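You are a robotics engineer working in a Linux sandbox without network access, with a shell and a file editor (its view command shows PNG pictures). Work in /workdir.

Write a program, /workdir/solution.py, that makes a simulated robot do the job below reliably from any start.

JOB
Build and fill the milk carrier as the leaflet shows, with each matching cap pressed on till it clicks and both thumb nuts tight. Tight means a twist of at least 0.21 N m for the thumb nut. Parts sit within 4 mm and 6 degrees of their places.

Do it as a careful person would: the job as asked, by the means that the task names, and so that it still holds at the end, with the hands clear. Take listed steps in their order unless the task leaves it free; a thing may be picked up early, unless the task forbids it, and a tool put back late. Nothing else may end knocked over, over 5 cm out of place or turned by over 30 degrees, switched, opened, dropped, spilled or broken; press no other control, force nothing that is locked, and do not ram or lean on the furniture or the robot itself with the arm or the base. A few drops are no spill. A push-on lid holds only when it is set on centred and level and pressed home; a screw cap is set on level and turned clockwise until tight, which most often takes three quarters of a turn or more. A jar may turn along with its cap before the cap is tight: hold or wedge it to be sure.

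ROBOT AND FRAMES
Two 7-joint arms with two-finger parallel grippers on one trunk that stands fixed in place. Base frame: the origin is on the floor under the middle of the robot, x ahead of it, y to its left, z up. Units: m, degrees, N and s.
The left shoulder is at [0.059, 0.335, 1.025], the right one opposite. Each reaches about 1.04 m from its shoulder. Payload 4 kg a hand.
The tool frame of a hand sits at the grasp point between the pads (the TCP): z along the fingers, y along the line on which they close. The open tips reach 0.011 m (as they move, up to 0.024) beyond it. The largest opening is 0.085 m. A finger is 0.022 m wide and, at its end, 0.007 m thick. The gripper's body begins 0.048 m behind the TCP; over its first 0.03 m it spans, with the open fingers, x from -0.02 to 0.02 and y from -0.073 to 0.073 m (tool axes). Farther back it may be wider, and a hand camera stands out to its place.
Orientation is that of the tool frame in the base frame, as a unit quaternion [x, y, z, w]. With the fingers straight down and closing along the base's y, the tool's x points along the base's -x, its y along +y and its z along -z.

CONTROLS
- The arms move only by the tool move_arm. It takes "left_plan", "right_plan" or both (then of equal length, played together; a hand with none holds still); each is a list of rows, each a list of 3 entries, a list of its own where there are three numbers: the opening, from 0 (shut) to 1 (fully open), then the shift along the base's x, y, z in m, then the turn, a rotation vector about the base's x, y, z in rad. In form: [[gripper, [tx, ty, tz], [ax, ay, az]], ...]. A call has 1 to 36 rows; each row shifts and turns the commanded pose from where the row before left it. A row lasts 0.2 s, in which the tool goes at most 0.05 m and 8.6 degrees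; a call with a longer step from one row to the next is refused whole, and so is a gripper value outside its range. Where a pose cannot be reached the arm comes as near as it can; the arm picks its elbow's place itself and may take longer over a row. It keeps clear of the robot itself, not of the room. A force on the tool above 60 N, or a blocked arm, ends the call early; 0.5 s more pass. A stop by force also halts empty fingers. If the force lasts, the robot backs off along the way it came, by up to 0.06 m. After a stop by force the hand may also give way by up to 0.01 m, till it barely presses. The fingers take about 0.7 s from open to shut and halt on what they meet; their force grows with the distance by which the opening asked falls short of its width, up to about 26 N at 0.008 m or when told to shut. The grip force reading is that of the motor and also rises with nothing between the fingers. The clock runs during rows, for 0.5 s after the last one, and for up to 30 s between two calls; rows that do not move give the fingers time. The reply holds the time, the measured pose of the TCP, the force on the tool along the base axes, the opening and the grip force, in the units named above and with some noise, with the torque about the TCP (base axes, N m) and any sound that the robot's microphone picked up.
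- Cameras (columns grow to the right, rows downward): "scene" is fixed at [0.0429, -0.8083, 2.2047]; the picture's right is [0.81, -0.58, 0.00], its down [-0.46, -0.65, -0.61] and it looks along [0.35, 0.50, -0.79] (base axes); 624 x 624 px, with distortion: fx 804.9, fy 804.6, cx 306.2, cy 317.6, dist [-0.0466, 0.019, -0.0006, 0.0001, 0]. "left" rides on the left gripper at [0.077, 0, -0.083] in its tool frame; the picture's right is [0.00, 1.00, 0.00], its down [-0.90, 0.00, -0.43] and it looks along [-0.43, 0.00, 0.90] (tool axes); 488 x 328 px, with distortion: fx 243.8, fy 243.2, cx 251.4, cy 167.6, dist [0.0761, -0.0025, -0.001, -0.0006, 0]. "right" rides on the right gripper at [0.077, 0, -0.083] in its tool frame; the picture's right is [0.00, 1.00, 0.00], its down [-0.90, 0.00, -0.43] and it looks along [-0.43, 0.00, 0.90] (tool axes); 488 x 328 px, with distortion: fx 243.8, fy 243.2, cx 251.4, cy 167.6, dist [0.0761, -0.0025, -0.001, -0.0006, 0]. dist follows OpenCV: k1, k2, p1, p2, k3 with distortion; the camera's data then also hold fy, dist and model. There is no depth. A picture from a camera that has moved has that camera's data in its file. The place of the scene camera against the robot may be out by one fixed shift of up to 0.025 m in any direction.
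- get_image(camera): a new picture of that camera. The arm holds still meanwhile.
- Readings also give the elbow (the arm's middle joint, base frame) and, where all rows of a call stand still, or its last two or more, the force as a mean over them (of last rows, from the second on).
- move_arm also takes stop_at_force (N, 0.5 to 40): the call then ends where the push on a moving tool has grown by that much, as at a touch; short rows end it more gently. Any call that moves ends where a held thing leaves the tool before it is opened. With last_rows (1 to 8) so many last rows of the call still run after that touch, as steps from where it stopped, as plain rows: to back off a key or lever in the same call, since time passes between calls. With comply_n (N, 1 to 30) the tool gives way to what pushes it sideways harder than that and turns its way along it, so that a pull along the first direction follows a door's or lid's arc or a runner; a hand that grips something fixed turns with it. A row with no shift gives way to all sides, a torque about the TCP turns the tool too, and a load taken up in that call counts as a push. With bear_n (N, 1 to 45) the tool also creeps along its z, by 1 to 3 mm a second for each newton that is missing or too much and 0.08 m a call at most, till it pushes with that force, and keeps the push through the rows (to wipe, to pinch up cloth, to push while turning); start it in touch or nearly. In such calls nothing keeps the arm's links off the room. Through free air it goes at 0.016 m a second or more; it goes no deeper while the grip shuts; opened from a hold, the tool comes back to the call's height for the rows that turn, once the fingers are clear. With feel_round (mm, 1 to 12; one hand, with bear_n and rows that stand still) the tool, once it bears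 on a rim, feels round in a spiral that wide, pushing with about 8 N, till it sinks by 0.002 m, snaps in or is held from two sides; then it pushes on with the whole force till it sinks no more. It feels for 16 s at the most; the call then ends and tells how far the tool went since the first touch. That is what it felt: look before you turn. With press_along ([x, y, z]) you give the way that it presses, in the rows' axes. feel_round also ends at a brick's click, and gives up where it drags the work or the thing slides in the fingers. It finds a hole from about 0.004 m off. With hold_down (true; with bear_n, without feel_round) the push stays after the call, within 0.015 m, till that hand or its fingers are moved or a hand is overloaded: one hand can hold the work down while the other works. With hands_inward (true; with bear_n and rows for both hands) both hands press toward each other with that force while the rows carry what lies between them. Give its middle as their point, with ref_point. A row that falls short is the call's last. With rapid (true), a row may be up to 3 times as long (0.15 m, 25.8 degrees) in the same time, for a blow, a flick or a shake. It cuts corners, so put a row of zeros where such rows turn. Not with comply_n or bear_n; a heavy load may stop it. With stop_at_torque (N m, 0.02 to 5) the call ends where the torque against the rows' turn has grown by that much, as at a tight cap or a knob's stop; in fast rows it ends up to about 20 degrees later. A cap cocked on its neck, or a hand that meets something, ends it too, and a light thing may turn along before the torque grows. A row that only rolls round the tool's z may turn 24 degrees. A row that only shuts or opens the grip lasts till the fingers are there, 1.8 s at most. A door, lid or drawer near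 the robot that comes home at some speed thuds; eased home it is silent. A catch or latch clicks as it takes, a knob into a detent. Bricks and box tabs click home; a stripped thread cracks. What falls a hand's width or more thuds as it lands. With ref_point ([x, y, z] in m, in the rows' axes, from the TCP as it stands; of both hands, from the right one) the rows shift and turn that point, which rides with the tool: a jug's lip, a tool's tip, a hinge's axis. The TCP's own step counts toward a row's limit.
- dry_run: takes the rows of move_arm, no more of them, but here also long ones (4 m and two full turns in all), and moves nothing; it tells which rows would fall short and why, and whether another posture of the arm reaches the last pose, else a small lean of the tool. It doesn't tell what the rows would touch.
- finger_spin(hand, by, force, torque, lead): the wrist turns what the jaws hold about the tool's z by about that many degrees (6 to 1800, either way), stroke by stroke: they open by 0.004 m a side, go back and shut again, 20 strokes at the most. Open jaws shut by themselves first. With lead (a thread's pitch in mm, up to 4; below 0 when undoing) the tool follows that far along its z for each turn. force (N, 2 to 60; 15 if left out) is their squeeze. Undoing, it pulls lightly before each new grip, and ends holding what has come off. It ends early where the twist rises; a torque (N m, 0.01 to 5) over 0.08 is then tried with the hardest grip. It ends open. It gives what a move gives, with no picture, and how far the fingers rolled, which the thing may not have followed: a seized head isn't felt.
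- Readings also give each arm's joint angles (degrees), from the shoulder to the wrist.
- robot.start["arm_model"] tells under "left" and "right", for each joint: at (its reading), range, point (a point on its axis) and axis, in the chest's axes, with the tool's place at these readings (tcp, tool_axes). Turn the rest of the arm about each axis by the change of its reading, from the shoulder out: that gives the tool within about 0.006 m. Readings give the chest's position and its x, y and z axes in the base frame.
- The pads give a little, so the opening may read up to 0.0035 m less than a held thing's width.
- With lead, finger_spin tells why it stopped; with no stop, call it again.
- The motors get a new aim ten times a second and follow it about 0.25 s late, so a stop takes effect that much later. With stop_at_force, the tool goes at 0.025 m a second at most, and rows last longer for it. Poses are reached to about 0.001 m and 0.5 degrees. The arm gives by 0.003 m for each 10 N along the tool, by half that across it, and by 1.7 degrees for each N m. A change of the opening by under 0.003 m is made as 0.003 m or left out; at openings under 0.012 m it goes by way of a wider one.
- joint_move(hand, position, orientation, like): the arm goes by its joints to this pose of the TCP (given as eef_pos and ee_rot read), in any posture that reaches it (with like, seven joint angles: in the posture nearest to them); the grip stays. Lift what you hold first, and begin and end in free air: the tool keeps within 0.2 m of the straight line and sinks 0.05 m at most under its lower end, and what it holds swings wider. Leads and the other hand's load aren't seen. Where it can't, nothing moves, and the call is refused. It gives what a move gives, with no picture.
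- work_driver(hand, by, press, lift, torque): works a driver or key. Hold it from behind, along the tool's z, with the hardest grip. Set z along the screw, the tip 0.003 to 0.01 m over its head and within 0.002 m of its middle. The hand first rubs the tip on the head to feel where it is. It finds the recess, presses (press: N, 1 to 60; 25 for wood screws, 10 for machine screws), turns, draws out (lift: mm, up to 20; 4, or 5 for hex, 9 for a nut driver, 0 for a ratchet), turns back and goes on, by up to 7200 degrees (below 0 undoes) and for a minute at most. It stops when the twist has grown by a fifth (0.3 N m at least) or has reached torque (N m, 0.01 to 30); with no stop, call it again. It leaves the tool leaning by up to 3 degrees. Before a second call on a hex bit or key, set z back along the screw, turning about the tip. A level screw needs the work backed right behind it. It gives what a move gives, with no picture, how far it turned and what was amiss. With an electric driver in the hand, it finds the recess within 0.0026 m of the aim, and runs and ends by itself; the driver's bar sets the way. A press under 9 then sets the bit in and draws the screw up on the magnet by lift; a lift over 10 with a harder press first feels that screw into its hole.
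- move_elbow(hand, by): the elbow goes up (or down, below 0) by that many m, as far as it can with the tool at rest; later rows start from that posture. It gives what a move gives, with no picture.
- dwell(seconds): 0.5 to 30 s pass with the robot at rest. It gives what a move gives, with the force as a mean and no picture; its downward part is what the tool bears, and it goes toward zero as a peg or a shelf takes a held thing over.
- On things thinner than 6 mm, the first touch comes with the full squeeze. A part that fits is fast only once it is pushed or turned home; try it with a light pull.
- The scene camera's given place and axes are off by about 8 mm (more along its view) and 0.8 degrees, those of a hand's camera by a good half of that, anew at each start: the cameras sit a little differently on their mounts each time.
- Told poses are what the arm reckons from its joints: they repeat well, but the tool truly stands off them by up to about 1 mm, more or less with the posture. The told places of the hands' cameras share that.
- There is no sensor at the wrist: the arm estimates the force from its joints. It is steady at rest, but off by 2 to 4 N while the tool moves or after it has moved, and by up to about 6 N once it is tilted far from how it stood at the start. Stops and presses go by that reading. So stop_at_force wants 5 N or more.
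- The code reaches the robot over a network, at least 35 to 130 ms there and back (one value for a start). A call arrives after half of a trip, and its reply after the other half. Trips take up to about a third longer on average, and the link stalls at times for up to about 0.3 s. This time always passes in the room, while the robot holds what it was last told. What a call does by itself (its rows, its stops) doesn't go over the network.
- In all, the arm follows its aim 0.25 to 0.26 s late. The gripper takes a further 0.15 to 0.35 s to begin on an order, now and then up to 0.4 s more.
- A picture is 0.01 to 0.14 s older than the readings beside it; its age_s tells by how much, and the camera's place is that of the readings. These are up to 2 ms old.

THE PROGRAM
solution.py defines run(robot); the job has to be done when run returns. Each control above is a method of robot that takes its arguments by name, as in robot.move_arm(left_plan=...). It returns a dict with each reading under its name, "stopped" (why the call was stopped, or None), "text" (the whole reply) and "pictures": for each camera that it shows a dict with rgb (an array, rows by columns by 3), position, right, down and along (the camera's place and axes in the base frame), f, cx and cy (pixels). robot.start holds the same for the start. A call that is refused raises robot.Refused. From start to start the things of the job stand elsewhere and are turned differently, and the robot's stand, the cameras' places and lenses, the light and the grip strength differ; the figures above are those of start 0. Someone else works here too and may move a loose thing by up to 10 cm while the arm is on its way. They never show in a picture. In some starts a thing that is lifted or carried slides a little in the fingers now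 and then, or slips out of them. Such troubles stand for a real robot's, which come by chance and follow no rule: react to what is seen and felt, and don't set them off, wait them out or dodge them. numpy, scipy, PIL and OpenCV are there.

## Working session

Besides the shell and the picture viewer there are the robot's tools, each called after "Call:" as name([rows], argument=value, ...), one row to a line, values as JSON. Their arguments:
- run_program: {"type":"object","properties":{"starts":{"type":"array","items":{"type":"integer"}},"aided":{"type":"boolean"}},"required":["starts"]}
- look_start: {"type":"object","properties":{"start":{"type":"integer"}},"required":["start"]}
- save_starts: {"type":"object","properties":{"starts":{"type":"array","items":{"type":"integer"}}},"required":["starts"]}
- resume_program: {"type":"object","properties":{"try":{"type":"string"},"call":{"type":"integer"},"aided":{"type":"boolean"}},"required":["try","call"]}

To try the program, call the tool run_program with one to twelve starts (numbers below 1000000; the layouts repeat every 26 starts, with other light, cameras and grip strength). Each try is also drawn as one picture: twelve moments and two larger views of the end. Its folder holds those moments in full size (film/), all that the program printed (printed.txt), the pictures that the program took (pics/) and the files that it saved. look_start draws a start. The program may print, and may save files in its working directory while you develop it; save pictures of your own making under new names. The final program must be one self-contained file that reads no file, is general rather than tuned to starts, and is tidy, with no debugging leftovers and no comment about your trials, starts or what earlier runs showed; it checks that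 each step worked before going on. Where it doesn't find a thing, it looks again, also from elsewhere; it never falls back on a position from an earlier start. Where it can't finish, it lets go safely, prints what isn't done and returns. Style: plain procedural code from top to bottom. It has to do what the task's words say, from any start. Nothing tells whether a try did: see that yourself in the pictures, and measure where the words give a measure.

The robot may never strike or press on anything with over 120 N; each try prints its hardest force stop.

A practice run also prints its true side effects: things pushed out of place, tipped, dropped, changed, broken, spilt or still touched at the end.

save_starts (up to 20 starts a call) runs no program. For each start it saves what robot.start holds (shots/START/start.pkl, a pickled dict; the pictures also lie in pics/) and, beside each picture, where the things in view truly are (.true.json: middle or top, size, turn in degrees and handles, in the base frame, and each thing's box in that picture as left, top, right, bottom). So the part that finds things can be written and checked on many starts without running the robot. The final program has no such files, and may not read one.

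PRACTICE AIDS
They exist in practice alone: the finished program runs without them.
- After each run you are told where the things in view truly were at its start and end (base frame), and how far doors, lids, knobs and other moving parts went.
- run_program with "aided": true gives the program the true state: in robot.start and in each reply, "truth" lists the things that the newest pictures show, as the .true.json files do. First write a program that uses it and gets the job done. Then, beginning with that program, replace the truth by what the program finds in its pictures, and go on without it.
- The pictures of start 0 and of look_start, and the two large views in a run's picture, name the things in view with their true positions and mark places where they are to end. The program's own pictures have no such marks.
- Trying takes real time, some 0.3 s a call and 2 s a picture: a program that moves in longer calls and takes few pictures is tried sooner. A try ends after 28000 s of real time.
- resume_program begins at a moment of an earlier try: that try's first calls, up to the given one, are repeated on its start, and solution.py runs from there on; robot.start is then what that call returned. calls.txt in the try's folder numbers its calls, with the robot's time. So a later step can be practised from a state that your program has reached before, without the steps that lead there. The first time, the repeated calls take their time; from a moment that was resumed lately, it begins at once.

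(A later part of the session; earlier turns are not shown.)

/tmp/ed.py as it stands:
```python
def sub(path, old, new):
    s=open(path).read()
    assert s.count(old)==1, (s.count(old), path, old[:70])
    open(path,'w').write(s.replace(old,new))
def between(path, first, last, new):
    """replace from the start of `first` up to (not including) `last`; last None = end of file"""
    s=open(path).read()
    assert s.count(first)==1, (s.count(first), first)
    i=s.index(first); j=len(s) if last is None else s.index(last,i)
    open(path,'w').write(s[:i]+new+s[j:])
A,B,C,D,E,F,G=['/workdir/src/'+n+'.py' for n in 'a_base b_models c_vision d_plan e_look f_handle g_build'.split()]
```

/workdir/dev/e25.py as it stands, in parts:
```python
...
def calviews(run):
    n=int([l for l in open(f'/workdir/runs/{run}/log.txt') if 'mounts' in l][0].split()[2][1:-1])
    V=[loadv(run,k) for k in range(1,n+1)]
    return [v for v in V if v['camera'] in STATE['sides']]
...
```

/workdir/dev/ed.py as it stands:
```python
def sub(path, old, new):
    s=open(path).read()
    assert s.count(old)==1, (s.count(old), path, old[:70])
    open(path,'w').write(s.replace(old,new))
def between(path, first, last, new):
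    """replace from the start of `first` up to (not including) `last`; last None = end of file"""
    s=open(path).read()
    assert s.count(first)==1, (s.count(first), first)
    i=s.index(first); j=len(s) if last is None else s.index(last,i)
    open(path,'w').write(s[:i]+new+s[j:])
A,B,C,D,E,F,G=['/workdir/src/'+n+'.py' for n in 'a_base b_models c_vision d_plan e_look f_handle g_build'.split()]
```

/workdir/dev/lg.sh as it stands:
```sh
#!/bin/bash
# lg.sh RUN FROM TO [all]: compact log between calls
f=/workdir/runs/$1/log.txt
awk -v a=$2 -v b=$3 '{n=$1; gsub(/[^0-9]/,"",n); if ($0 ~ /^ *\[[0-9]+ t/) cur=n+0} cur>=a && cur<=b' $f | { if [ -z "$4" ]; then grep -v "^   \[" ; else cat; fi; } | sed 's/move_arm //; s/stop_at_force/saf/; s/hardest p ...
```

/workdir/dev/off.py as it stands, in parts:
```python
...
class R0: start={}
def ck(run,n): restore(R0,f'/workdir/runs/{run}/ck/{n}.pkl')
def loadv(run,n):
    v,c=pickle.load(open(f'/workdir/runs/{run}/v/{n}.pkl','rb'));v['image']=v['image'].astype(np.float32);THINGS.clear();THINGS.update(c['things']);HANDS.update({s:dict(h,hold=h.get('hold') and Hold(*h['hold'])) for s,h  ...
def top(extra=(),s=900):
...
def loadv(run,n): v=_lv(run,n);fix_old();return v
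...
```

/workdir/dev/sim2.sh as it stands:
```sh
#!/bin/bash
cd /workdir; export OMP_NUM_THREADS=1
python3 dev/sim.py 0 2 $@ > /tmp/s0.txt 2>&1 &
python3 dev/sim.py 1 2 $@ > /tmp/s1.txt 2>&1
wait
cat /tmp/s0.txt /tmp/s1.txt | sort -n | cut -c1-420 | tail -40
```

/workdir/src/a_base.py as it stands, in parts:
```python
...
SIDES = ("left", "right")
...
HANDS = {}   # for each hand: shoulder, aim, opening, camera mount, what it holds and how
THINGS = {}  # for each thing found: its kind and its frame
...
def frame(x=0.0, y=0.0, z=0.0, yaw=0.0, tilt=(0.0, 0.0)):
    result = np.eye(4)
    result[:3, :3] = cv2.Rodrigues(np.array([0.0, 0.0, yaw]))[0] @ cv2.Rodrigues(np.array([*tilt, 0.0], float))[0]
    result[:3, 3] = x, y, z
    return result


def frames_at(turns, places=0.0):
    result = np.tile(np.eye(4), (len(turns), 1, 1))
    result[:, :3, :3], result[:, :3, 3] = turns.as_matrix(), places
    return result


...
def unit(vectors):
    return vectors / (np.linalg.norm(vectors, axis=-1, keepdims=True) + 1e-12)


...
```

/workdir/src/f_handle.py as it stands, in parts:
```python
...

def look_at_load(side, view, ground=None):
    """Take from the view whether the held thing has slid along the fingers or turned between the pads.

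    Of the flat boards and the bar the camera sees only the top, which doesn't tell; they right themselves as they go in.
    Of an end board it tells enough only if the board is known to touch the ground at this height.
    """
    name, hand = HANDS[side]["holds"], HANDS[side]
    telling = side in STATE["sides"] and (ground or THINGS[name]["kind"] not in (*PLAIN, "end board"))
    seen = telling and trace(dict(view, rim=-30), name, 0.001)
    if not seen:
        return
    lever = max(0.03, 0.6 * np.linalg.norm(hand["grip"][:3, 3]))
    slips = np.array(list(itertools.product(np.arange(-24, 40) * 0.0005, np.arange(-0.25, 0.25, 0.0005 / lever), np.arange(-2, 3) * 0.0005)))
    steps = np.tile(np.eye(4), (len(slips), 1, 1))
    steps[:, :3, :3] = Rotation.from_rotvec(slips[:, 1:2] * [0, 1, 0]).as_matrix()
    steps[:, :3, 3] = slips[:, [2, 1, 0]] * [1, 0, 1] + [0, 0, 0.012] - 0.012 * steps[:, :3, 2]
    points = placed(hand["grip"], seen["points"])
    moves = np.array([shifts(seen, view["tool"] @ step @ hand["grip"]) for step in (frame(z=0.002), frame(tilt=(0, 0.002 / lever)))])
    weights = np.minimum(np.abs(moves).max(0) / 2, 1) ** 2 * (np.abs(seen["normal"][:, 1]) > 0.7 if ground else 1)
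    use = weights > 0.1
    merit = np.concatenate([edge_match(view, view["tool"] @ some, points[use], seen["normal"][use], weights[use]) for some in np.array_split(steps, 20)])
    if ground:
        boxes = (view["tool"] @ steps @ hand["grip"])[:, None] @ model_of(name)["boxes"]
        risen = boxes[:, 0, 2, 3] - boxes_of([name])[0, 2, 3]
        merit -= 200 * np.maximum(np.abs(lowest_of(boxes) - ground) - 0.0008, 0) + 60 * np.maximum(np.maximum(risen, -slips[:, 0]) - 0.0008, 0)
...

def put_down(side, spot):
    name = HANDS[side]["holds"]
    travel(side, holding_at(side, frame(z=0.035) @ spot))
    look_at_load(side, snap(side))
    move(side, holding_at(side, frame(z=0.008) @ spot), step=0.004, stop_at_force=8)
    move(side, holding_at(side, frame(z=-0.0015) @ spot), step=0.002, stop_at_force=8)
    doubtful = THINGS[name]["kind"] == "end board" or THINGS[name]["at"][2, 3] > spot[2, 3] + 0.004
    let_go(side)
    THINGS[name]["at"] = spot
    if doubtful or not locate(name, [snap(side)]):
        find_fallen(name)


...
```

```bash
cd /workdir; cp -r src bak/src_036a; (dev/sim2.sh > /tmp/all.txt 2>&1 &) ; cat /tmp/sl.py; grep -n "def edge_match" -A22 src/*.py | cut -d- -f3-; grep -n "def trace" -A45 src/c_vision.py; grep -n '"end board"' -B1 -A12 src/b_models.py | head -70
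```

```text
import sys;A=sys.argv[1:]
exec(open('/workdir/dev/off.py').read())
ims=[]
for s in A:
    run,n=s.split('/');view=loadv(run,int(n));side=view['camera'];hand=HANDS[side];name=hand['holds'];ground=THINGS['floor']['at'][2,3]
    THINGS[name]['at']=view['tool']@hand['grip']
    seen=trace(dict(view,rim=-30),name,0.001)
    lever = max(0.03, 0.6 * np.linalg.norm(hand["grip"][:3, 3]))
    slips = np.array(list(itertools.product(np.arange(-6, 50) * 0.0005, np.arange(-0.25, 0.25, 0.0005 / lever), np.arange(-10, 11) * 0.0005)))
    steps = np.tile(np.eye(4), (len(slips), 1, 1))
    steps[:, :3, :3] = Rotation.from_rotvec(slips[:, 1:2] * [0, 1, 0]).as_matrix()
    steps[:, :3, 3] = slips[:, [2, 1, 0]] * [1, 0, 1] + [0, 0, 0.012] - 0.012 * steps[:, :3, 2]
    points = placed(hand["grip"], seen["points"])
    moves = np.array([shifts(seen, view["tool"] @ step @ hand["grip"]) for step in (frame(z=0.002), frame(tilt=(0, 0.002 / lever)))])
    weights = np.minimum(np.abs(moves).max(0) / 2, 1) ** 2 * (np.abs(seen["normal"][:, 1]) > 0.7)
    use = weights > 0.1
    print(s,use.sum(),np.unique((seen['points'][use][:,[0,2]]*1000).round(),axis=0,return_counts=True))
    merit = np.concatenate([edge_match(view, view["tool"] @ some, points[use], seen["normal"][use], weights[use]) for some in np.array_split(steps, 100)])
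    boxes = (view["tool"] @ steps @ hand["grip"])[:, None] @ model_of(name)["boxes"]
    low=lowest_of(boxes)-ground
    shown=[]
    for i in np.argsort(-merit):
        if all(np.abs((slips[i]-slips[j])*[1,lever,1]).max()>0.003 for j in shown):
            shown.append(i);print('  z%.1f rot%.1f x%.1f merit %.2f low %.1f'%(*(slips[i]*[1000,57.3,1000]),merit[i],low[i]*1000))
            if len(shown)>4:break
    THINGS[name]['at']=view['tool']@steps[shown[0]]@hand['grip'];ims.append(overlay(view,[name],z=3.6)[:940,215*36//10:285*36//10])
mont(ims,8,'/tmp/m.png',1,labels=A)
src/c_vision.py:198:def edge_match(view, frames, points, normals, weights):
    """For each frame, the weighted mean edge strength at a thing's points."""
    pixels, inside = project(view, points @ frames[:, :3, :3].transpose(0, 2, 1) + frames[:, None, :3, 3])
    return (inside * edge_strength(view, pixels * inside[..., None], normals)) @ weights / np.maximum(inside @ weights, 0.7 * weights.sum())


def on_table(name):
    """The ways in which a thing can move on the table, each scaled to move its edges by about one unit."""
    model, axes = model_of(name), THINGS[name]["at"][:3, :3]
    ways = np.kron(np.diag([1, 1 / model["radius"]]), axes)
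    return ways[[0, 1, 5] if model["symmetry"] or abs(axes[2, 2]) < 0.95 else [0, 1]]


def align(name, views, span, ways=None, stiffness=None):
    """Move a thing's model onto its edges in the views, by up to `span` in each of the ways.

    Returns the share of its edge points that lie on edges and the uncertainty of each way.
    """
    ways = on_table(name) if ways is None else ways
    stiffness = np.full(len(ways), 0.3 / span) if stiffness is None else stiffness
    start, total = THINGS[name]["at"], np.zeros(len(ways))
    for coarse in (True, False):
        traces = trace_all(views, name, span if coarse else 0.001)
127:def trace(view, name, span):
128-    """The points on a thing's edges that the view shows, their pixels and normals, and the contrast along each normal."""
129-    edges, where, eye = model_of(name)["edges"], THINGS[name]["at"], eye_of(view)
130-    points = placed(where, edges[:, :3])
131-    along, first, second = (edges[:, 3:12].reshape(-1, 3, 3) @ where[:3, :3].T).transpose(1, 0, 2)
132-    sight = eye[:3, 3] - points
133-    distance = np.linalg.norm(sight, axis=1)
134-    widths = np.column_stack([(first * sight).sum(1), (second * sight).sum(1)]) * edges[:, 12:] * view["lens"][0] / distance[:, None] ** 2
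135-    outline = widths[:, 0] * widths[:, 1] < 0
136-    crease = (widths.min(1) > 2) & ((first * second).sum(1) < 0.87)
137-    pixels, inside = project(view, points)
138-    tangent = project(view, points + 0.001 * along)[0] - pixels
139-    keep = np.flatnonzero(inside & (outline | crease) & (np.linalg.norm(tangent, axis=1) > 0.3e-3 * view["lens"][0] / distance))
140-    if len(keep):
141-        keep = keep[~hidden(eye[:3, 3], points[keep], np.concatenate([boxes_of(movables([name])), view["hand"]]))]
142-    if len(keep):
143-        keep = keep[~hidden(eye[:3, 3], points[keep], boxes_of([name]), 0.006)]
144-    if not len(keep):
145-        return None
146-    pixels, tangent = pixels[keep], unit(tangent[keep])
147-    normal = tangent[:, ::-1] * [-1, 1]
148-    half = int(4 * (np.clip(1.5 * span * view["lens"][0] / distance[keep].min(), 0, 45) + 4))
149-    line = pixels[:, None] + normal[:, None] * (np.arange(-half - 3, half + 4) / 4)[:, None]
150-    profile = sum(cv2.remap(view["image"], *(line + k * tangent[:, None]).astype(np.float32).transpose(2, 0, 1), cv2.INTER_CUBIC,
151-                            borderMode=cv2.BORDER_REPLICATE) for k in (-1, 0, 1)) / 3
152-    contrast = np.linalg.norm(profile[:, 6:] - profile[:, :-6], axis=2)
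153-    level = cv2.blur(profile.mean(2), (25, 1))[:, 3:-3]
154-    return {"view": view, "points": edges[keep, :3], "pixels": pixels, "normal": normal, "contrast": contrast / (level + 30)}
155-
156-
157:def trace_all(views, name, span):
158-    """The traces of a thing and of the boards that it carries, with their points in its own frame."""
159-    traces = []
160-    for view, part in itertools.product(views, members(name)):
161-        seen = trace(view, part, span) if part == name or THINGS[part]["kind"] not in LOOSE else None
162-        if seen:
163-            traces.append(dict(seen, points=placed(np.linalg.inv(THINGS[name]["at"]) @ THINGS[part]["at"], seen["points"])))
164-    return traces
165-
166-
167-def shifts(seen, where, eye=None):
168-    """How far along their normals the traced points lie, in pixels, with the thing at another frame."""
169-    return ((project(seen["view"], placed(where, seen["points"]), eye)[0] - seen["pixels"]) * seen["normal"]).sum(1)
170-
171-
172-def peaks(seen, near, width):
173-    """The place of the best edge within `width` pixels of `near` on each normal, and its weight."""
174-    contrast = seen["contrast"]
175-    half, rows = contrast.shape[1] // 2, np.arange(len(contrast))
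176-    away = (np.arange(-half + 1, half) / 4 - near[:, None]) / width
177-    top = (contrast[:, 1:-1] >= contrast[:, 2:]) & (contrast[:, 1:-1] > contrast[:, :-2]) & (np.abs(away) < 1)
178-    merit = top * contrast[:, 1:-1] * (1 - 0.7 * away ** 2)
179-    index = np.argmax(merit, axis=1) + 1
180-    before, peak, after = contrast[rows, index - 1], contrast[rows, index], contrast[rows, index + 1]
181-    place = (index - half + 0.5 * (before - after) / np.minimum(before - 2 * peak + after, -1e-9)) / 4
182-    weight = (merit.max(1) > 0) * np.clip((peak - 0.04) / 0.15, 0, 1)
183-    return np.where(weight > 0, place, near), weight
184-
185-
186-def edge_strength(view, pixels, normals):
187-    """How well pixels lie on edges that run across these normals: near 1 on clear edges and 0 off them."""
188-    if "tensor" not in view:
189-        image = cv2.GaussianBlur(cv2.resize(view["image"], None, fx=3, fy=3, interpolation=cv2.INTER_CUBIC), (0, 0), 2)
190-        dy, dx = np.gradient(image, 1 / 3, axis=(0, 1))
191-        tensor = np.dstack([(dx * dx).sum(2), 2 * (dx * dy).sum(2), (dy * dy).sum(2)])
192-        usual = cv2.GaussianBlur(tensor[..., 0] + tensor[..., 2], (0, 0), 8) + (0.02 * (image.mean(2) + 30)) ** 2
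193-        view["tensor"] = tensor / (2.5 * usual[..., None])
194-    u, v = np.moveaxis((3 * pixels + 1.5).astype(int), -1, 0)
195-    return np.minimum((view["tensor"][v, u] * (normals[..., [0, 0, 1]] * normals[..., [0, 1, 1]])).sum(-1), 1.2)
196-
197-
198-def edge_match(view, frames, points, normals, weights):
199-    """For each frame, the weighted mean edge strength at a thing's points."""
200-    pixels, inside = project(view, points @ frames[:, :3, :3].transpose(0, 2, 1) + frames[:, None, :3, 3])
201-    return (inside * edge_strength(view, pixels * inside[..., None], normals)) @ weights / np.maximum(inside @ weights, 0.7 * weights.sum())
202-
--
296:def trace_pads(view, span):
297-    """The trace of the shut pads, at the depth at which they fit the view best."""
298-    options = []
299-    for depth in (0, -span / 2.5, span / 2.5):
300-        add_thing("pads", "pads", view["tool"] @ PADS @ frame(z=depth))
301-        options.append((align("pads", [view], span, np.eye(6)[:2])[0], trace(view, "pads", 0.001)))
302-    del THINGS["pads"]
303-    return max(options, key=lambda option: option[0])[1]
304-
305-
306-def calibrate(views):
307-    """Fit the mounts of the hands' cameras to the edges of the floor and of the shut pads."""
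308-    blends = []
309-    for side in SIDES:
310-        own = [view for view in views if view["camera"] == side]
311-        blends += [dict(view, image=np.mean([each["image"] for each in own], axis=0), hand=NOTHING) for view in own[:1]]
312-    for floor_span, pad_span in ((0.016, None), (0.002, 0.012), (0.002, 0.002), (0.001, 0.001)):
313-        floor, found = THINGS["floor"]["at"], []
314-        for view in views:
315-            if align("floor", [view], floor_span)[0] > 0.4:
316-                found.append((None, trace(view, "floor", 0.001)))
317-            THINGS["floor"]["at"] = floor
318-        found += [(view["tool"] @ PADS, trace_pads(view, pad_span)) for view in blends if pad_span]
319-        found = [(where, seen, *peaks(seen, np.zeros(len(seen["points"])), 1.5)) for where, seen in found if seen]
320-
321-        def misfit(values):
322-            at, mount = moved(floor, values[12:] @ on_table("floor")), dict(zip(SIDES, values[:12].reshape(2, 6)))
323-            errors = [(shifts(seen, at if where is None else where, moved(seen["view"]["told"], mount[seen["view"]["camera"]])) - place) * weight
324-                      for where, seen, place, weight in found]
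325-            return np.concatenate(errors + [values * ([100, 100, 100, 50, 50, 50] * 2 + [10] * 3)])
326-
327-        values = np.concatenate([HANDS[side]["mount"] for side in SIDES] + [np.zeros(3)])
328-        values = least_squares(misfit, values, loss="soft_l1", f_scale=0.3, x_scale=1e-3, max_nfev=25).x
329-        THINGS["floor"]["at"] = moved(floor, values[12:] @ on_table("floor"))
330-        for side, mount in zip(SIDES, values[:12].reshape(2, 6)):
331-            HANDS[side]["mount"] = mount
157-    "pads": pad_strips(),
158:    "end board": end_board(),
159-    "long divider": board(0.171, 0.012, 0.06, [(x - 0.0035, x + 0.0035, 0.06, 0.03) for x in (-0.018, 0.018)], (0.013, 0.023)),
160-    "side board": board(0.171, 0.008, 0.07),
161-    "short divider": board(0.128, 0.006, 0.06, [(-0.0065, 0.0065, 0, 0.03)]),
162-    "block": kind([box(-0.026, 0.026, -0.0115, 0.0115, 0, 0.098), box(-0.006, 0.006, -0.006, 0.006, 0.098, 0.104)],
163-                  [prism(circle(0.004, count=16) + np.repeat(oblong(0.0228, 0.0087), 4, 0), 0.001, 0.099, ends=()),
164-                   prism(oblong(0.0267, 0.0126, corner=0.003), 0.001, 0.099, sides=False, spacing=0.002, shortest=0.01), ring(0.0085, 0.104, 20)],
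165-                  probes((BLUE, np.vstack([[0, 0], oblong(0.02, 0.007)]), 0.04), (BLUE, oblong(0.02, 0.007), 0.099), (WHITE, [(0, 0)], 0.104),
166-                         (-BLUE, oblong(0.036, 0.022, corner=0.015), 0.11)), symmetry=np.pi),
167-    "bottle": kind(cylinder(0.027, 0, 0.1) + cylinder(0.022, 0.1, 0.116) + cylinder(0.0165, 0.116, 0.14),
168-                   [ring(0.0166, 0.1396, 36), prism(circle(0.0271), 0.043, 0.084, spacing=0.006), prism(circle(0.0268), 0.001, 0.04, ends=(0,), sides=False)],
169-                   probes((PAINT, [(0.026, 0), (0.023, -0.013), (0.023, 0.013)], 0.052), (PAINT, [(0.026, 0), (0.017, -0.019), (0.017, 0.019)], 0.075),
170-                          (-PAINT, [(0.027, 0)], 0.015), (-PAINT, [(0.025, 0), (0, -0.034), (0, 0.034)], 0.1),
--
181-# For each part, colours (below zero: ones that must not show) and points at its skin that have them. The lettering tells which way up a side board is.
182:DYES = {"end board": [(-GREY, patch((-0.06, 0, 0.06), (0.01, 0.04, 0.08), 0.005) + patch((0,), (0.115, 0.15), 0.005))],
183-        "long divider": [(-GREY, patch((-0.08, -0.04, 0, 0.04, 0.08), (0.005, 0.055), 0.005))],
184-        "side board": [(OLIVE, patch((-0.08, -0.04, 0, 0.04, 0.08), (0.005, 0.065), 0.003)), (-OLIVE, patch(np.arange(-5.5, 6) / 100, (0.029,), 0.004))],
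185-        "short divider": [(-GREY, patch((-0.058, -0.02, 0.02, 0.058), (0.005, 0.055), 0.002))],
186-        "bar": [(-GREY, patch(np.linspace(-0.115, 0.115, 9), (0.003, 0.013), 0.005))],
187-        "block": [(BLUE, patch((-0.022, 0.022), (0.004, 0.035, 0.065, 0.096), 0.009)), (-BLUE, patch((-0.004, 0.004), (0.102,), 0.004))],
188-        "bottle": [(PAINT, [(x, y, z) for x, y in circle(0.026, count=12) for z in (0.048, 0.079)])],
189-        "cap": [(PAINT, [(x, y, z) for x, y in circle(0.017, count=8) for z in (0.003, 0.013)])],
190-        "nut": [(colours("yellow", "cream", "brass"), [(x, y, z) for x, y in circle(0.0115, count=8) for z in (0.008, 0.014)])]}
191-# The boards in the rack: name, kind and the place of each one's foot.
192-RACK = [("short divider 1", "short divider", -0.068, 0.005), ("short divider 2", "short divider", -0.036, 0.005),
193-        ("long divider", "long divider", 0.0, 0.005), ("side board 1", "side board", 0.036, 0.005),
194:        ("side board 2", "side board", 0.07, 0.005), ("end board 1", "end board", 0.11, 0.018), ("end board 2", "end board", 0.158, 0.018)]
195-PLAIN = ("long divider", "side board", "short divider", "bar")
196-LOOSE = {"block": 2, "bottle": 4, "bar": 1, "cap": 4, "nut": 2}
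197-
198-
199-def add_thing(name, of_kind, where, on=None):
200-    THINGS[name] = {"kind": of_kind, "at": where, "on": on, "doubts": 0}
201-
202-
203-def named(of_kind):
204-    return sorted(name for name, thing in THINGS.items() if thing["kind"] == of_kind)
205-
206-
```

```bash
cd /workdir; dev/lg.sh 034_start132 112 200 a | cut -c1-165
```

```text
   [112 t221] left 5 {'saf': 20} pos[662.9,330.5,939.2] F[1.7,1.9,-2.9] op10 j[1,36,2,76,-1,56,-1]   
[112 t221 p31] took True
   [113 t225] left 6 {} pos[662.6,330.7,1019.2] F[0.3,1.7,-4.4] op10 j[1,33,2,67,-1,68,-1]   
   [114 t227] left 6 {} pos[662.3,330.5,1113.6] F[-0.1,0.9,-3.5] op10 j[1,33,2,51,-1,85,-1]   
   [115 t228] left 6 {} pos[656.6,301.2,1178.7] F[1.5,0.9,-1.5] op10 j[4,35,3,35,-1,99,-4]   
   [116 t230] left 7 {} pos[636.2,192.1,1178.6] F[0.6,1.4,-3.3] op10 j[16,34,3,36,2,98,-16]   
   [117 t234] left 11 {} pos[603.3,24.2,1179.4] F[0.9,1,-3.5] op10 j[36,36,5,35,8,94,-34]   
   [118 t238] left 18 {} pos[572.3,-135.2,1059.9] F[-0.2,1.3,-2.8] op10 j[52,46,6,38,12,82,-52]   
   [119 t240] left 7 {} pos[572.6,-139.3,967.3] F[1,1.7,-2.3] op10 j[47,53,3,38,7,81,-50]   
[120 t240 p32] align floor [32] 0.003 share 1.00 d [0.5,0.7,0] rot[0,0,0]
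   [121 t241] left 1 {'saf': 8} pos[572.4,-139.2,968.5] F[1,1.5,-3.1] op10 j[47,53,3,38,7,81,-50]   
   [122 t242] left 1 {'saf': 8} pos[572.9,-138.3,968] F[0.2,1.6,-2.9] op10 j[47,53,3,38,7,81,-50]   
[122 t242 p32] steered [0.3,-0.1,-0.1] rot[0,-0.2,-0.1]
   [123 t244] left 15 {'saf': 8} pos[573.4,-138.8,944.8] F[2.4,0.9,1.2] op10 j[47,53,3,42,7,77,-50]  stopped in row 9 
[123 t244 p32] part [0.8,-71.6,31.7] rot[0,-0.2,0.1]
[124 t244 p33] SLID end board 2 [28.6,0,-10.4] rot[0,-10,0] grounded
   [125 t246] left 3 {} pos[572.8,-138.6,958.6] F[-1.5,2.6,-4.2] op10 j[47,53,3,40,7,79,-50]   
   [126 t248] left 6 {'saf': 8} pos[574.6,-154.8,959.3] F[0.6,0.9,-1.4] op10 j[44,70,2,2,1,106,-47]   
[127 t248 p34] align floor [34] 0.003 share 0.99 d [-0.3,0.3,0] rot[0,0,0]
   [128 t249] left 1 {'saf': 8} pos[573.6,-155.7,958.2] F[-0.5,1.7,-1.4] op10 j[44,69,2,4,1,105,-47]   
[128 t249 p34] steered [2.3,1.7,-0.9] rot[-0.2,-1.4,0]
   [129 t251] left 9 {'saf': 8} pos[573.4,-155.3,954.8] F[0.8,0.8,-1] op10 j[44,67,2,9,1,101,-47]  stopped in row 5 
[129 t251 p34] part [2.8,1.8,23.8] rot[-0.3,-1.6,0]
   [130 t252] left 1 {} pos[573.9,-154.5,957.1] F[0.9,0.6,-2.2] op10 j[44,67,1,8,1,102,-47]   
   [131 t253] left 1 {'saf': 8} pos[573.2,-155.5,957.6] F[0.1,0.2,-3.1] op10 j[44,70,1,3,0,105,-47]   
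   [132 t256] left 1 {'saf': 8} pos[573.4,-155.5,957.1] F[0.7,-0.7,-3.2] op10 j[44,70,2,2,0,106,-47]   
   [133 t257] left 1 {'saf': 8} pos[573.6,-155.4,956.4] F[0.7,-0.8,-3.2] op10 j[44,70,2,2,0,106,-47]   
[133 t257 p34] steered [0.5,1,-0.9] rot[-0.5,-0.8,0]
   [134 t258] left 8 {'saf': 14} pos[572.9,-155.4,955.1] F[-0.2,1,-0.4] op10 j[44,66,3,12,-1,100,-47]  stopped in row 5 
[134 t258 p34] part [1.2,0,23.9] rot[-0.9,-1.3,0]
   [135 t259] left 1 {} pos[573.6,-154.6,957.3] F[0.3,1.9,-2.9] op10 j[44,70,4,2,-2,106,-47]   
   [136 t260] left 1 {'saf': 8} pos[573.4,-154.7,957.8] F[0.3,2,-2.8] op10 j[44,70,4,3,-2,106,-47]   
   [137 t263] left 1 {'saf': 8} pos[572.2,-154.9,955.7] F[0.8,0.6,-2.4] op10 j[44,70,5,2,-3,106,-47]   
   [138 t264] left 2 {'saf': 8} pos[572.6,-154.6,956.4] F[1.5,0.3,-2.4] op10 j[44,70,5,2,-3,106,-47]   
[138 t264 p34] steered [-1.1,1.1,-1] rot[-0.5,-0.6,0]
   [139 t265] left 8 {'saf': 8} pos[571.9,-154.5,955.3] F[0.2,0.9,-1.1] op10 j[44,67,6,9,-4,102,-47]  stopped in row 3 
[139 t265 p34] part [-1.1,1.7,23.8] rot[-0.7,-0.8,0]
   [140 t266] left 1 {} pos[572.7,-154.1,957.7] F[0.8,0.3,-2.4] op10 j[44,69,6,4,-4,105,-47]   
   [141 t267] left 2 {'saf': 8} pos[572.4,-155.4,957.4] F[0.1,1.9,-2.2] op10 j[44,70,6,2,-5,106,-47]   
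   [142 t268] left 2 {'saf': 8} pos[572.5,-155.5,957.2] F[1.2,1.8,-1.8] op10 j[44,70,7,3,-5,106,-47]   
[142 t268 p34] steered [-0.9,1.8,-0.2] rot[-0.5,-0.7,0]
   [143 t270] left 8 {'saf': 8} pos[571.9,-155.6,955.1] F[0.2,0.6,1.6] op10 j[45,66,7,10,-5,101,-47]  stopped in row 4 
[143 t270 p34] part [-0.8,0.6,23.7] rot[-0.7,-0.9,0]
   [144 t271] left 1 {} pos[572.1,-155.9,958.7] F[0.8,2.2,-2] op10 j[44,70,6,2,-4,106,-47]   
   [145 t272] left 2 {'saf': 8} pos[572.9,-154.6,956.5] F[0,1.6,-1.3] op10 j[44,69,6,4,-4,105,-47]   
   [146 t274] left 2 {'saf': 8} pos[573.8,-154.9,956.7] F[1,0.4,-2.2] op10 j[44,70,7,2,-5,106,-47]   
[146 t274 p34] steered [-1.6,0.8,-0.8] rot[-0.8,-0.5,0]
   [147 t275] left 8 {'saf': 8} pos[572.6,-154.6,955.1] F[0.6,1.9,0] op10 j[44,66,7,10,-5,101,-46]  stopped in row 4 
[147 t275 p34] part [-0.1,1.2,23.7] rot[-0.8,-0.9,0]
   [148 t276] left 1 {} pos[572.9,-153.6,957.3] F[0.9,1,-1.5] op10 j[44,69,7,3,-5,106,-47]   
   [149 t278] left 2 {'saf': 8} pos[572.3,-155.7,956.8] F[-0.3,0.7,-2.2] op10 j[44,70,7,1,-6,106,-47]   
   [150 t278] left 1 {'saf': 8} pos[572.4,-155.7,957] F[-0.3,0.8,-2.2] op10 j[44,70,7,1,-6,106,-47]   
   [151 t281] left 1 {'saf': 8} pos[572.3,-155.7,956.9] F[-0.3,0.8,-2.2] op10 j[44,70,7,1,-6,106,-47]   
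[151 t281 p34] steered [-0.6,0.1,-0.6] rot[-0.8,-0.5,0]
   [152 t283] left 8 {'saf': 8} pos[571.8,-156.6,955.4] F[0.1,1.1,-1] op10 j[44,68,9,5,-7,104,-47]  stopped in row 4 
[152 t283 p34] part [-1.7,-0.4,23.9] rot[-0.7,-0.7,0]
   [153 t284] left 1 {} pos[571.6,-156.2,957.6] F[1.1,1.6,-2.4] op10 j[44,69,9,3,-7,105,-47]   
   [154 t285] left 2 {'saf': 8} pos[572.7,-154.8,956.8] F[0,2,-1.7] op10 j[44,70,10,2,-8,106,-47]   
   [155 t286] left 1 {'saf': 8} pos[572.7,-154.8,957] F[0,2,-1.7] op10 j[44,70,10,2,-8,106,-47]   
   [156 t289] left 1 {'saf': 8} pos[573.5,-153.7,956] F[-0.2,1.4,-3.2] op10 j[44,70,8,2,-7,106,-47]   
[156 t289 p34] steered [-0.9,0.8,-1.6] rot[-0.6,-0.3,0]
   [157 t291] left 8 {'saf': 8} pos[572.6,-154.9,955.3] F[0.6,1.7,-1.2] op10 j[44,70,12,3,-10,106,-47]  stopped in row 4 
[157 t291 p34] part [-0.8,2.3,23.8] rot[-0.3,-0.7,0]
   [158 t292] left 1 {} pos[572.6,-154.6,957.6] F[0.9,1.5,-1.6] op10 j[44,70,12,1,-10,107,-47]   
   [159 t293] left 2 {'saf': 8} pos[572.7,-154.5,957.6] F[1.1,1.4,-1.7] op10 j[44,70,12,1,-10,107,-47]   
   [160 t294] left 2 {'saf': 8} pos[572.3,-155.1,957.1] F[1.1,1.5,-2.6] op10 j[44,70,12,1,-10,107,-47]   
[160 t294 p34] steered [-1.1,3.4,-0.3] rot[-0.4,-0.7,0]
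   [161 t296] left 8 {'saf': 8} pos[571.6,-156.5,954.3] F[0.6,1.7,0.2] op10 j[45,67,12,10,-10,101,-46]  stopped in row 4 
[161 t296 p34] part [-0.5,0.4,23.1] rot[-0.4,-1.2,0]
   [162 t296] left 1 {} pos[572.1,-155.4,957] F[1.2,0.9,-2.9] op10 j[44,68,12,5,-10,104,-47]   
   [163 t298] left 2 {'saf': 8} pos[573.5,-154.6,956.6] F[1.1,2.7,-1.5] op10 j[44,70,14,2,-12,106,-47]   
   [164 t299] left 1 {'saf': 8} pos[573.5,-154.6,956.8] F[1.2,2.8,-1.5] op10 j[44,70,14,2,-12,106,-47]   
[164 t299 p34] steered [-1.5,0.7,-0.6] rot[-0.7,-0.6,0]
   [165 t300] left 8 {'saf': 8} pos[573,-154.6,954.6] F[-0.2,1.1,-0.4] op10 j[45,66,15,11,-13,100,-46]  stopped in row 4 
[165 t300 p34] part [0.3,0.8,23.2] rot[-0.9,-0.9,0]
   [166 t301] left 1 {} pos[574.1,-154.3,957] F[1.1,1.7,-2.4] op10 j[44,69,15,4,-13,105,-46]   
   [167 t303] left 2 {'saf': 8} pos[571.3,-156.3,957.1] F[1.4,1.1,-2] op10 j[44,70,17,2,-15,106,-47]   
   [168 t304] left 1 {'saf': 8} pos[571.3,-156.3,957.1] F[1.5,1.2,-1.9] op10 j[44,70,17,2,-15,106,-47]   
   [169 t306] left 1 {'saf': 8} pos[572.1,-156.2,956.5] F[0.5,3.5,-2.4] op10 j[44,70,22,2,-20,106,-47]   
[169 t306 p34] steered [-0.8,0.9,-1] rot[-0.6,-0.5,0.1]
   [170 t308] left 8 {'saf': 8} pos[571.5,-157.1,955] F[-0.6,4.5,-0.1] op10 j[45,70,27,2,-25,106,-47]  stopped in row 4 
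[170 t308 p34] part [-3.1,-1.1,23.3] rot[-0.8,-0.3,0.1]
   [171 t309] left 1 {} pos[571.4,-156.8,956.9] F[0.1,2.9,-0.9] op10 j[44,70,26,2,-25,107,-47]   
   [172 t310] left 2 {'saf': 8} pos[571.3,-156.6,957.2] F[0.1,2.9,-2.1] op10 j[44,70,26,1,-25,107,-47]   
   [173 t312] left 2 {'saf': 8} pos[573.7,-156,956.9] F[-0.1,1.6,-2.2] op10 j[45,70,31,2,-29,106,-47]   
[173 t312 p34] steered [-0.7,0.6,-0.4] rot[-0.8,-0.8,0.1]
   [174 t313] left 8 {'saf': 8} pos[573.2,-157.2,954.4] F[1.2,0.8,0.3] op10 j[45,69,36,3,-34,106,-46]  stopped in row 4 
[174 t313 p34] part [0.4,-0.7,23] rot[-0.5,-0.9,0.1]
   [175 t314] left 1 {} pos[573.3,-156.9,957] F[0.1,1.3,-2.1] op10 j[45,70,36,2,-34,106,-47]   
   [176 t315] left 1 {'saf': 8} pos[573.1,-156.8,957.1] F[0.7,1.2,-2] op10 j[45,70,36,2,-34,107,-47]   
   [177 t316] left 1 {'saf': 8} pos[572.3,-155.4,957.2] F[-0.3,0.3,-2.7] op10 j[45,69,36,3,-34,106,-46]   
   [178 t317] left 1 {'saf': 8} pos[572.3,-155.3,956.9] F[-0.3,0.5,-2.4] op10 j[45,69,36,3,-34,106,-46]   
   [179 t318] left 1 {'saf': 8} pos[571.7,-155.1,956.7] F[0.4,0.6,-3.6] op10 j[45,69,36,3,-33,106,-46]   
[179 t318 p34] steered [-0.4,1.4,-0.7] rot[-0.3,-0.7,0.1]
   [180 t320] left 8 {'saf': 8} pos[571.7,-155.7,954.8] F[-0.2,0.5,-0.1] op10 j[45,70,39,2,-37,107,-47]  stopped in row 4 
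[180 t320 p34] part [-2.1,1.6,23.2] rot[-0.3,-0.6,0]
   [181 t321] left 1 {} pos[572,-154.6,956.3] F[0.8,1.1,-3.7] op10 j[45,69,39,3,-37,107,-46]   
   [182 t322] left 2 {'saf': 8} pos[572.1,-154.5,956.8] F[0.9,1.1,-3.7] op10 j[45,69,39,3,-37,107,-46]   
[182 t322 p34] steered [-3.8,2.7,-0.6] rot[-0.3,-0.7,0]
   [183 t323] left 8 {'saf': 8} pos[572,-154.8,954.6] F[-0.6,0.9,-0.3] op10 j[46,68,38,7,-35,104,-45]  stopped in row 4 
[183 t323 p34] part [-1,2.8,23.1] rot[-0.2,-0.8,0.1]
   [184 t324] left 1 {} pos[571.3,-154.9,957.1] F[0,0.8,-0.3] op10 j[46,68,38,5,-36,105,-45]   
   [185 t326] left 1 {'saf': 8} pos[571.7,-155.3,957.4] F[0,2.3,-2.6] op10 j[45,70,41,2,-39,107,-46]   
   [186 t327] left 1 {'saf': 8} pos[571.7,-155.4,957] F[0,2.2,-2.7] op10 j[45,70,41,2,-39,107,-46]   
   [187 t328] left 1 {'saf': 8} pos[570.8,-155.7,956.7] F[-0.6,2.3,-2.9] op10 j[45,69,41,4,-39,106,-46]   
   [188 t329] left 1 {'saf': 8} pos[570.8,-155.6,956.7] F[-0.6,2.3,-2.9] op10 j[45,69,41,4,-39,106,-46]   
[188 t329 p34] steered [-1.1,1,-0.9] rot[-0.5,-0.3,0]
   [189 t330] left 8 {'saf': 8} pos[570.9,-155.6,954.6] F[1.3,2.2,-3.2] op10 j[47,68,41,8,-38,104,-45]  stopped in row 4 
[189 t330 p34] part [-3.2,1,22.9] rot[-0.5,-0.5,0]
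   [190 t331] left 1 {} pos[571.1,-155.4,956.9] F[2.1,1.9,-3.1] op10 j[46,69,41,4,-39,106,-46]   
   [191 t332] left 2 {'saf': 8} pos[571.7,-154.8,956.9] F[2.3,1.2,-3.8] op10 j[45,69,43,3,-40,107,-46]   
   [192 t334] left 2 {'saf': 8} pos[572.4,-154.5,958] F[2.2,1.5,-3.3] op10 j[45,69,43,2,-41,107,-46]   
[192 t334 p34] steered [-1.3,-0.4,0.6] rot[-0.5,-0.6,-0.1]
   [193 t335] left 8 {'saf': 8} pos[572.7,-153.7,954.7] F[0.1,1.1,-2.1] op10 j[47,68,44,8,-40,104,-44]  stopped in row 4 
[193 t335 p34] part [-1.3,2.8,23] rot[-0.5,-0.5,0]
   [194 t336] left 1 {} pos[572.7,-153.5,956.9] F[2,1.6,-1.3] op10 j[46,68,44,6,-41,105,-45]   
   [195 t337] left 2 {'saf': 8} pos[572.9,-154.4,957.3] F[1.7,0.8,-1.8] op10 j[45,69,44,3,-42,106,-46]   
[195 t337 p34] steered [-1.2,4.1,-0.2] rot[-0.6,-0.5,0]
   [196 t338] left 8 {'saf': 8} pos[572.4,-154.3,954.2] F[2.1,1.9,-1.1] op10 j[48,67,46,10,-42,103,-43]  stopped in row 4 
[196 t338 p34] part [-0.6,2.2,22.7] rot[-0.5,-0.8,0]
[196 t338 p34] WITHDRAW
   [197 t339] left 2 {'saf': 25} pos[572.5,-154.7,959.1] F[-0.4,2.3,-2.3] op10 j[45,69,45,2,-43,107,-46]   
   [198 t341] left 2 {'saf': 8} pos[572.4,-154.8,958.8] F[-0.7,1.8,-2.2] op10 j[45,69,45,2,-43,107,-46]   
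   [199 t342] left 7 {'saf': 25} pos[570.9,-153.3,969.8] F[2.4,1,-3.6] op10 j[45,68,49,2,-46,108,-47]   
   [200 t345] left 6 {'saf': 8} pos[572.7,-136.5,985.5] F[0.2,0.8,-3] op10 j[44,67,57,2,-55,110,-46]   
```

```bash
cd /workdir; grep -n "def end_board" -A16 src/b_models.py; grep -h "SLID" runs/03[1234]_*/log.txt | grep "end board" | head -40; for r in runs/03[34]_*; do grep -B1 -A0 "^\[.*part \[.*-\?7[0-9]\.[0-9], " $r/log.txt | grep part | awk -v r=${r##*/} '{printf "%s/%s:%s ", r, $3, $7}'; done
```

```text
90:def end_board():
91-    boxes = [box(-0.083, 0.083, -0.005, 0.005, 0, 0.079), box(-0.0242, 0.0242, -0.005, 0.005, 0.079, 0.16)]
92-    half = [(0.083, 0), (0.083, 0.079), (0.0242, 0.166)]
93-    edges = [prism(half + [(-x, z) for x, z in half[::-1]], -0.005, 0.005, True)]
94-    edges[0] = edges[0][(edges[0][:, 2] < 0.162) | (np.abs(edges[0][:, 0]) > 0.011)]
95-    for s in (-1, 1):
96-        boxes += [beam([s * 0.0623, 0, 0.065], [s * 0.0038, 0, 0.152], [0, 0.005, 0, 0.025]),
97-                  box(s * 0.01, s * 0.0242, -0.005, 0.005, 0.16, 0.166), box(s * 0.0285, s * 0.0515, -0.005, 0.005, -0.012, 0),
98-                  box(s * 0.0075, s * 0.063, 0.005, 0.011, 0, 0.071), box(s * 0.075, s * 0.083, 0.005, 0.011, 0, 0.071)]
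99-        edges.append(prism(oblong(0.0277, 0.003, s * 0.0353, 0.008), 0, 0.071, ends=(1,), sides=False, shortest=0.01))
100-    edges += [cross_edges([x], -0.005, 0.005, z, 7) for x, z in ((0.01, 0.1603), (0.0101, 0.1633), (0.0242, 0.165), (0.083, 0.0783))]
101-    edges += [cross_edges([0.0831], -0.005, 0.011, 0.0005, 9), cross_edges([0.008, 0.063, 0.0757, 0.0815], 0.006, 0.011, 0.071, 4)]
102-    return kind(boxes, edges, height=TABLE + 0.012, symmetry=2 * np.pi)
103-
104-
105-def bore(radius, low, high, count=8):
106-    """The rims of a round hole, as far as they can be seen from its two ends."""
[150 t295 p36] SLID end board 1 [11.3, -0.0, 2.1] rot[-0.0, -4.2, -0.0]
[178 t348 p40] SLID end board 2 [8.1, -0.0, 8.0] rot[-0.0, -3.8, 0.0]
[293 t465 p42] SLID end board 2 [9.4, -0.0, -2.1] rot[-0.0, -3.9, 0.0]
[412 t595 p44] SLID end board 2 [22.2, -0.0, -4.8] rot[-0.0, -9.3, 0.0]
[444 t648 p48] SLID end board 2 [6.6, 0.0, -0.9] rot[0.0, -2.6, -0.0]
[147 t308 p36] SLID end board 1 [2.5, 0.0, -3.7] rot[0.0, -1.4, 0.0]
[189 t367 p45] SLID end board 2 [1.3, -0.0, 3.1] rot[-0.0, -0.2, 0.0]
[169 t331 p40] SLID end board 1 [-6.8, 0.0, -4.3] rot[0.0, 3.0, 0.0]
[106 t255 p28] SLID end board 2 [-11.3, -0.0, -2.4] rot[-0.0, 4.8, -0.0]
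[124 t244 p33] SLID end board 2 [28.6, 0.0, -10.4] rot[-0.0, -10.0, -0.0] grounded
[207 t352 p36] SLID end board 2 [-27.0, 0.0, -2.1] rot[0.0, 9.0, 0.0] grounded
[147 t278 p37] SLID end board 1 [-15.9, -0.0, -18.3] rot[-0.0, 7.0, 0.0] grounded
[176 t322 p42] SLID end board 2 [0.5, -0.0, -1.8] rot[-0.0, 0.2, -0.0] grounded
034_start107/p36]:13.1] 034_start107/p41]:13.1] 034_start111/p40]:13.3] 034_start111/p45]:13.0] 034_start119/p17]:13.4] 034_start119/p22]:13.1] 034_start130/p32]:13.0] 034_start130/p37]:12.8] 034_start131/p36]:13.0] 034_start131/p41]:13.1] 034_start132/p32]:31.7] 034_start132/p35]:22.6] 034_start132/p40]:12.8] 034_start133/p36]:35.6] 034_start134/p32]:13.1] 034_start134/p37]:12.8] 034_start135/p33]:12.8] 034_start135/p38]:13.2] 034_start136/p53]:13.1] 034_start137/p41]:13.0] 034_start137/p46]:13.0] 034_start82/p32]:13.2] 034_start82/p37]:13.2] 
```

```bash
cd /workdir; grep -H "SLID " runs/03[01234]_*/log.txt | grep -v "end board" | sed 's/runs\///; s/\/log.txt//; s/-0\.0/0/g' | head -70; grep -h "TAKE end" runs/034_start13[23]/log.txt; dev/lg.sh 034_start133 143 160 | cut -c1-140
```

```text
030_start78:[415 t789 p97] SLID cap 3 [0.8, 0, 1.6] rot[0.0, -3.8, 0]
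031_start8:[255 t480 p62] SLID bottle 2 [0.0, 0.3, -6.0] rot[0.1, 0.0, 0.0]
031_start8:[375 t747 p87] SLID cap 1 [-0.5, 0.0, 6.0] rot[0, 0.0, 0]
033_start105:[470 t893 p99] SLID cap 3 [-0.7, 0.4, 8.5] rot[-1.0, -1.7, 0]
033_start106:[460 t859 p101] SLID cap 3 [0.5, -0.1, 1.1] rot[-1.2, -4.6, 0]
033_start106:[484 t898 p105] SLID cap 1 [-0.1, -0.2, 1.5] rot[-3.7, 1.0, 0.0]
033_start106:[507 t939 p109] SLID cap 4 [0.2, -0.1, 1.0] rot[-1.0, -3.7, 0]
033_start108:[307 t577 p70] SLID block 2 [0, 16.9, 1.8] rot[10.0, 0.0, 0]
033_start108:[323 t607 p74] SLID block 2 [0.7, 0, -4.0] rot[0, -0.7, 0.0]
033_start108:[448 t863 p98] SLID cap 4 [0.3, 0.1, 1.6] rot[1.0, -3.7, 0.0]
033_start110:[384 t705 p84] SLID bottle 4 [-4.9, 0, -3.5] rot[0, 2.0, 0]
033_start110:[483 t906 p102] SLID cap 3 [0.3, -0.2, -2.7] rot[0, 0, 0.0]
033_start110:[495 t934 p103] SLID cap 3 [0.1, 0.1, 2.0] rot[-0.7, 0.7, 0.0]
033_start110:[576 t1085 p119] SLID cap 4 [0.5, -0.1, 5.5] rot[-0.5, -1.8, 0.0]
033_start111:[457 t844 p94] SLID cap 1 [0.2, 0.3, 0.0] rot[4.1, -2.4, 0]
033_start112:[358 t723 p84] SLID cap 3 [0.8, 0.0, 1.1] rot[0.0, -3.8, 0.0]
033_start119:[376 t749 p82] SLID cap 3 [-0.2, -0.2, 1.6] rot[-2.7, 2.7, 0]
033_start119:[425 t843 p90] SLID cap 2 [-0.7, 0.2, 3.0] rot[0.2, 0.9, 0]
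033_start123:[359 t700 p84] SLID cap 1 [0.3, -0.1, 1.0] rot[-1.0, -3.7, 0]
033_start126:[224 t438 p55] SLID bottle 3 [0.3, -0.6, -4.5] rot[-0.3, -0.2, 0.0]
033_start126:[292 t578 p68] SLID cap 1 [0.1, 0.0, 2.5] rot[0, -2.9, 0.0]
033_start126:[309 t613 p72] SLID cap 4 [0.7, 1.3, 4.6] rot[3.3, -1.9, 0.0]
034_start107:[446 t811 p92] SLID cap 4 [0.0, 0, -0.5] rot[-1.0, -3.7, 0] 
034_start111:[348 t600 p76] SLID block 2 [-0.1, 0, -3.5] rot[0.0, 0.3, 0] 
034_start111:[452 t816 p96] SLID cap 1 [0.5, 0.8, 0.7] rot[3.3, -1.9, 0.0] 
034_start111:[477 t856 p100] SLID cap 4 [0.3, -0.1, 0.5] rot[-1.0, -3.7, 0] 
034_start119:[362 t658 p77] SLID cap 2 [0.4, 0.7, 5.5] rot[3.3, -1.9, 0] 
034_start119:[383 t697 p81] SLID cap 3 [-0.2, -0.2, 0.6] rot[-2.7, 2.7, 0.0] 
034_start130:[380 t728 p88] SLID cap 1 [0.4, 0.1, 1.0] rot[1.0, -3.7, 0.0] 
034_start130:[405 t774 p92] SLID cap 3 [0.7, -0.4, 1.6] rot[-1.9, -3.3, 0.0] 
034_start132:[515 t940 p98] SLID cap 4 [0.7, -0.2, 1.5] rot[-1.0, -3.7, 0] 
034_start132:[533 t975 p102] SLID cap 1 [-0.2, -0.8, 1.0] rot[-3.7, 1.0, 0.0] 
034_start134:[469 t852 p100] SLID cap 3 [-0.2, 0, 0.5] rot[1.0, -3.7, 0] 
034_start136:[147 t313 p43] SLID nut 1 [0.2, -0.9, -0.7] rot[-3.7, -1.0, 0.0] 
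034_start137:[73 t146 p22] SLID cap 1 [0.2, 0.3, 0.6] rot[3.3, -1.9, 0] 
034_start82:[578 t916 p92] SLID block 2 [0.1, 0, -7.1] rot[0, 0.2, 0] 
[105 t207 p30] TAKE end board 2 left 21.6 grip [-34.1, 0.0, 157.7] rot[179.0, 0.0, 18.8] to [608.1, -157.0, 756.0] rot[0.0, 0.0, 3.5]
[220 t368 p38] TAKE end board 1 left 20.9 grip [32.7, 0.0, 157.6] rot[179.9, 0.0, 4.7] to [597.5, 25.8, 756.0] rot[-0.0, -0.0, -176.5]
[130 t247 p34] TAKE end board 1 left 21.3 grip [-39.1, 0.0, 157.7] rot[179.0, 0.0, 18.8] to [610.4, -159.5, 756.0] rot[0.0, 0.0, 4.0]
[156 t290 p39] TAKE end board 2 left 20.8 grip [32.7, 0.0, 157.6] rot[179.9, 0.0, 4.7] to [597.5, 21.8, 756.0] rot[-0.0, -0.0, -176.0]
[145 t275 p36] align floor [36] 0.003 share 0.99 d [-0.2,-0.4,0] rot[0,0,0]
[145 t275 p36] steered [-0.2,-0.1,0] rot[0.1,0,-0.2]
[146 t278 p36] part [0.3,-72.2,35.6] rot[-0.2,-0.2,-0.3]
[147 t278 p37] SLID end board 1 [-15.9,0,-18.3] rot[0,7,0] grounded
[150 t282 p38] align floor [38] 0.003 share 1.00 d [0.6,0.1,0] rot[0,0,-0.1]
[150 t282 p38] steered [0,0,-0.6] rot[-0.1,-0.1,0]
[151 t284 p38] part [1.9,-1.1,3.3] rot[-0.3,-0.4,0]
[152 t286 p38] part [8.2,-3,2.2] rot[-0.6,-1.4,0]
[155 t289 p39] align floor [39] 0.003 share 0.82 d [-0.5,0,0] rot[0,0,0]
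[155 t289 p39] align end board 1 [39] 0.003 share 0.84 d [-0.4,-0.1,0] rot[0,0,0.2]
[156 t290 p39] CHECKPOINT 156 seated end board
[156 t290 p39] SEAT end board [0,91,0] rot[0,0,180]
[156 t290 p39] TAKE end board 2 left 20.8 grip [32.7,0,157.6] rot[179.9,0,4.7] to [597.5,21.8,756] rot[0,0,-176]
[160 t296 p40] align rack [40] 0.003 share 0.79 d [-0.4,-0.1,0] rot[0,0,0.1]
```

```bash
cd /workdir; python3 - <<'E'
exec(open('/workdir/dev/ed.py').read())
sub(F,'''    slips = np.array(list(itertools.product(np.arange(-24, 40) * 0.0005, np.arange(-0.25, 0.25, 0.0005 / lever), np.arange(-2, 3) * 0.0005)))
    steps = np.tile(np.eye(4), (len(slips), 1, 1))
    steps[:, :3, :3] = Rotation.from_rotvec(slips[:, 1:2] * [0, 1, 0]).as_matrix()
    steps[:, :3, 3] = slips[:, [2, 1, 0]] * [1, 0, 1] + [0, 0, 0.012] - 0.012 * steps[:, :3, 2]
''','''    down = unit(view["tool"][2, :3] * [-1, 0, -1] + [0, 0, 0.05])
    slips = np.array(list(itertools.product(np.arange(-24, 60 if ground else 40) * 0.0005, np.arange(-0.25, 0.25, 0.0005 / lever), np.arange(-2, 3) * 0.0005)))
    steps = frames_at(Rotation.from_rotvec(slips[:, 1:2] * [0, 1, 0]), slips[:, [0, 2]] @ [down, np.cross([0, 1, 0], down)])
    steps[:, :3, 3] += 0.012 * ([0, 0, 1] - steps[:, :3, 2])
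''')
sub(F,'for step in (frame(z=0.002), frame(tilt','for step in (frame(*0.002 * down), frame(tilt')
sub(F,'whether the held thing has slid along the fingers or turned between the pads.','whether the held thing has slid down or turned between the pads.')
E
cat > /tmp/sl2.py <<'E'
import sys,re;AA=sys.argv[1:]
exec(open('/workdir/dev/off.py').read())
src=open('/workdir/bak/src_034/f_handle.py').read();i=src.index('def look_at_load');exec(src[i:src.index('def put_down')].replace('def look_at_load','def old_look'))
log=lambda *a:None
for run in sorted(glob.glob('/workdir/runs/'+AA[0])):
    run=run.split('/')[-1];L=open(f'/workdir/runs/{run}/log.txt').read()
    grounded={int(m)+1 for m in re.findall(r'p(\d+)\] part \[[^,]*, -?7\d\.\d, ',L)}
    for n in sorted(int(f[:-4]) for f in os.listdir(f'/workdir/runs/{run}/v')):
        if AA[1]=='g' and n not in grounded: continue
        view=loadv(run,n);side=view['camera']
        if side not in SIDES or not HANDS[side]['holds']: continue
        hand=HANDS[side];name=hand['holds'];g0=hand['grip'].copy();ground=THINGS['floor']['at'][2,3] if n in grounded else None;out=[]
        if AA[1]!='g' and THINGS[name]['kind'] not in AA[1:]: continue
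        for f in (old_look,look_at_load):
            hand['grip']=g0;THINGS[name]['at']=view['tool']@g0;f(side,view,ground);d=np.linalg.inv(g0)@hand['grip'];out.append(fr(d) if np.abs(d-np.eye(4)).max()>1e-6 else '-')
        if out!=['-','-']: print(run,n,name,'lean %.0f'%np.degrees(np.arccos(-view['tool'][2,2])),*[o.replace('-0.0','0').replace('0.0','0') for o in out],sep=' | ',flush=True)
E
OMP_NUM_THREADS=1 python3 /tmp/sl2.py '034_*' g; cat /tmp/s0.txt /tmp/s1.txt | cut -c1-260
```

```text
034_start132 | 33 | end board 2 | lean 12 | [28.6, 0, -10.4] rot[0, -10, 0] | [-0.6, 0, -19.0] rot[0, 0.1, 0]
034_start132 | 36 | end board 2 | lean 2 | [-27.0, 0, -2.1] rot[0, 9.0, 0] | [-27.0, 0, -2.0] rot[0, 9.0, 0]
034_start133 | 37 | end board 1 | lean 12 | [-15.9, 0, -18.3] rot[0, 7.0, 0] | [-15.1, 0, -19.9] rot[0, 5.5, 0]
0 ok 66s lr1.7 calls 265 jm 7 wall 12 j6 25 j2 14 -j6 -106 -j7 -147 -j5 -34 -sw -59 -dev -0.5 | A:cap4 A:nut2 F rake | HIGH:bottle2
```

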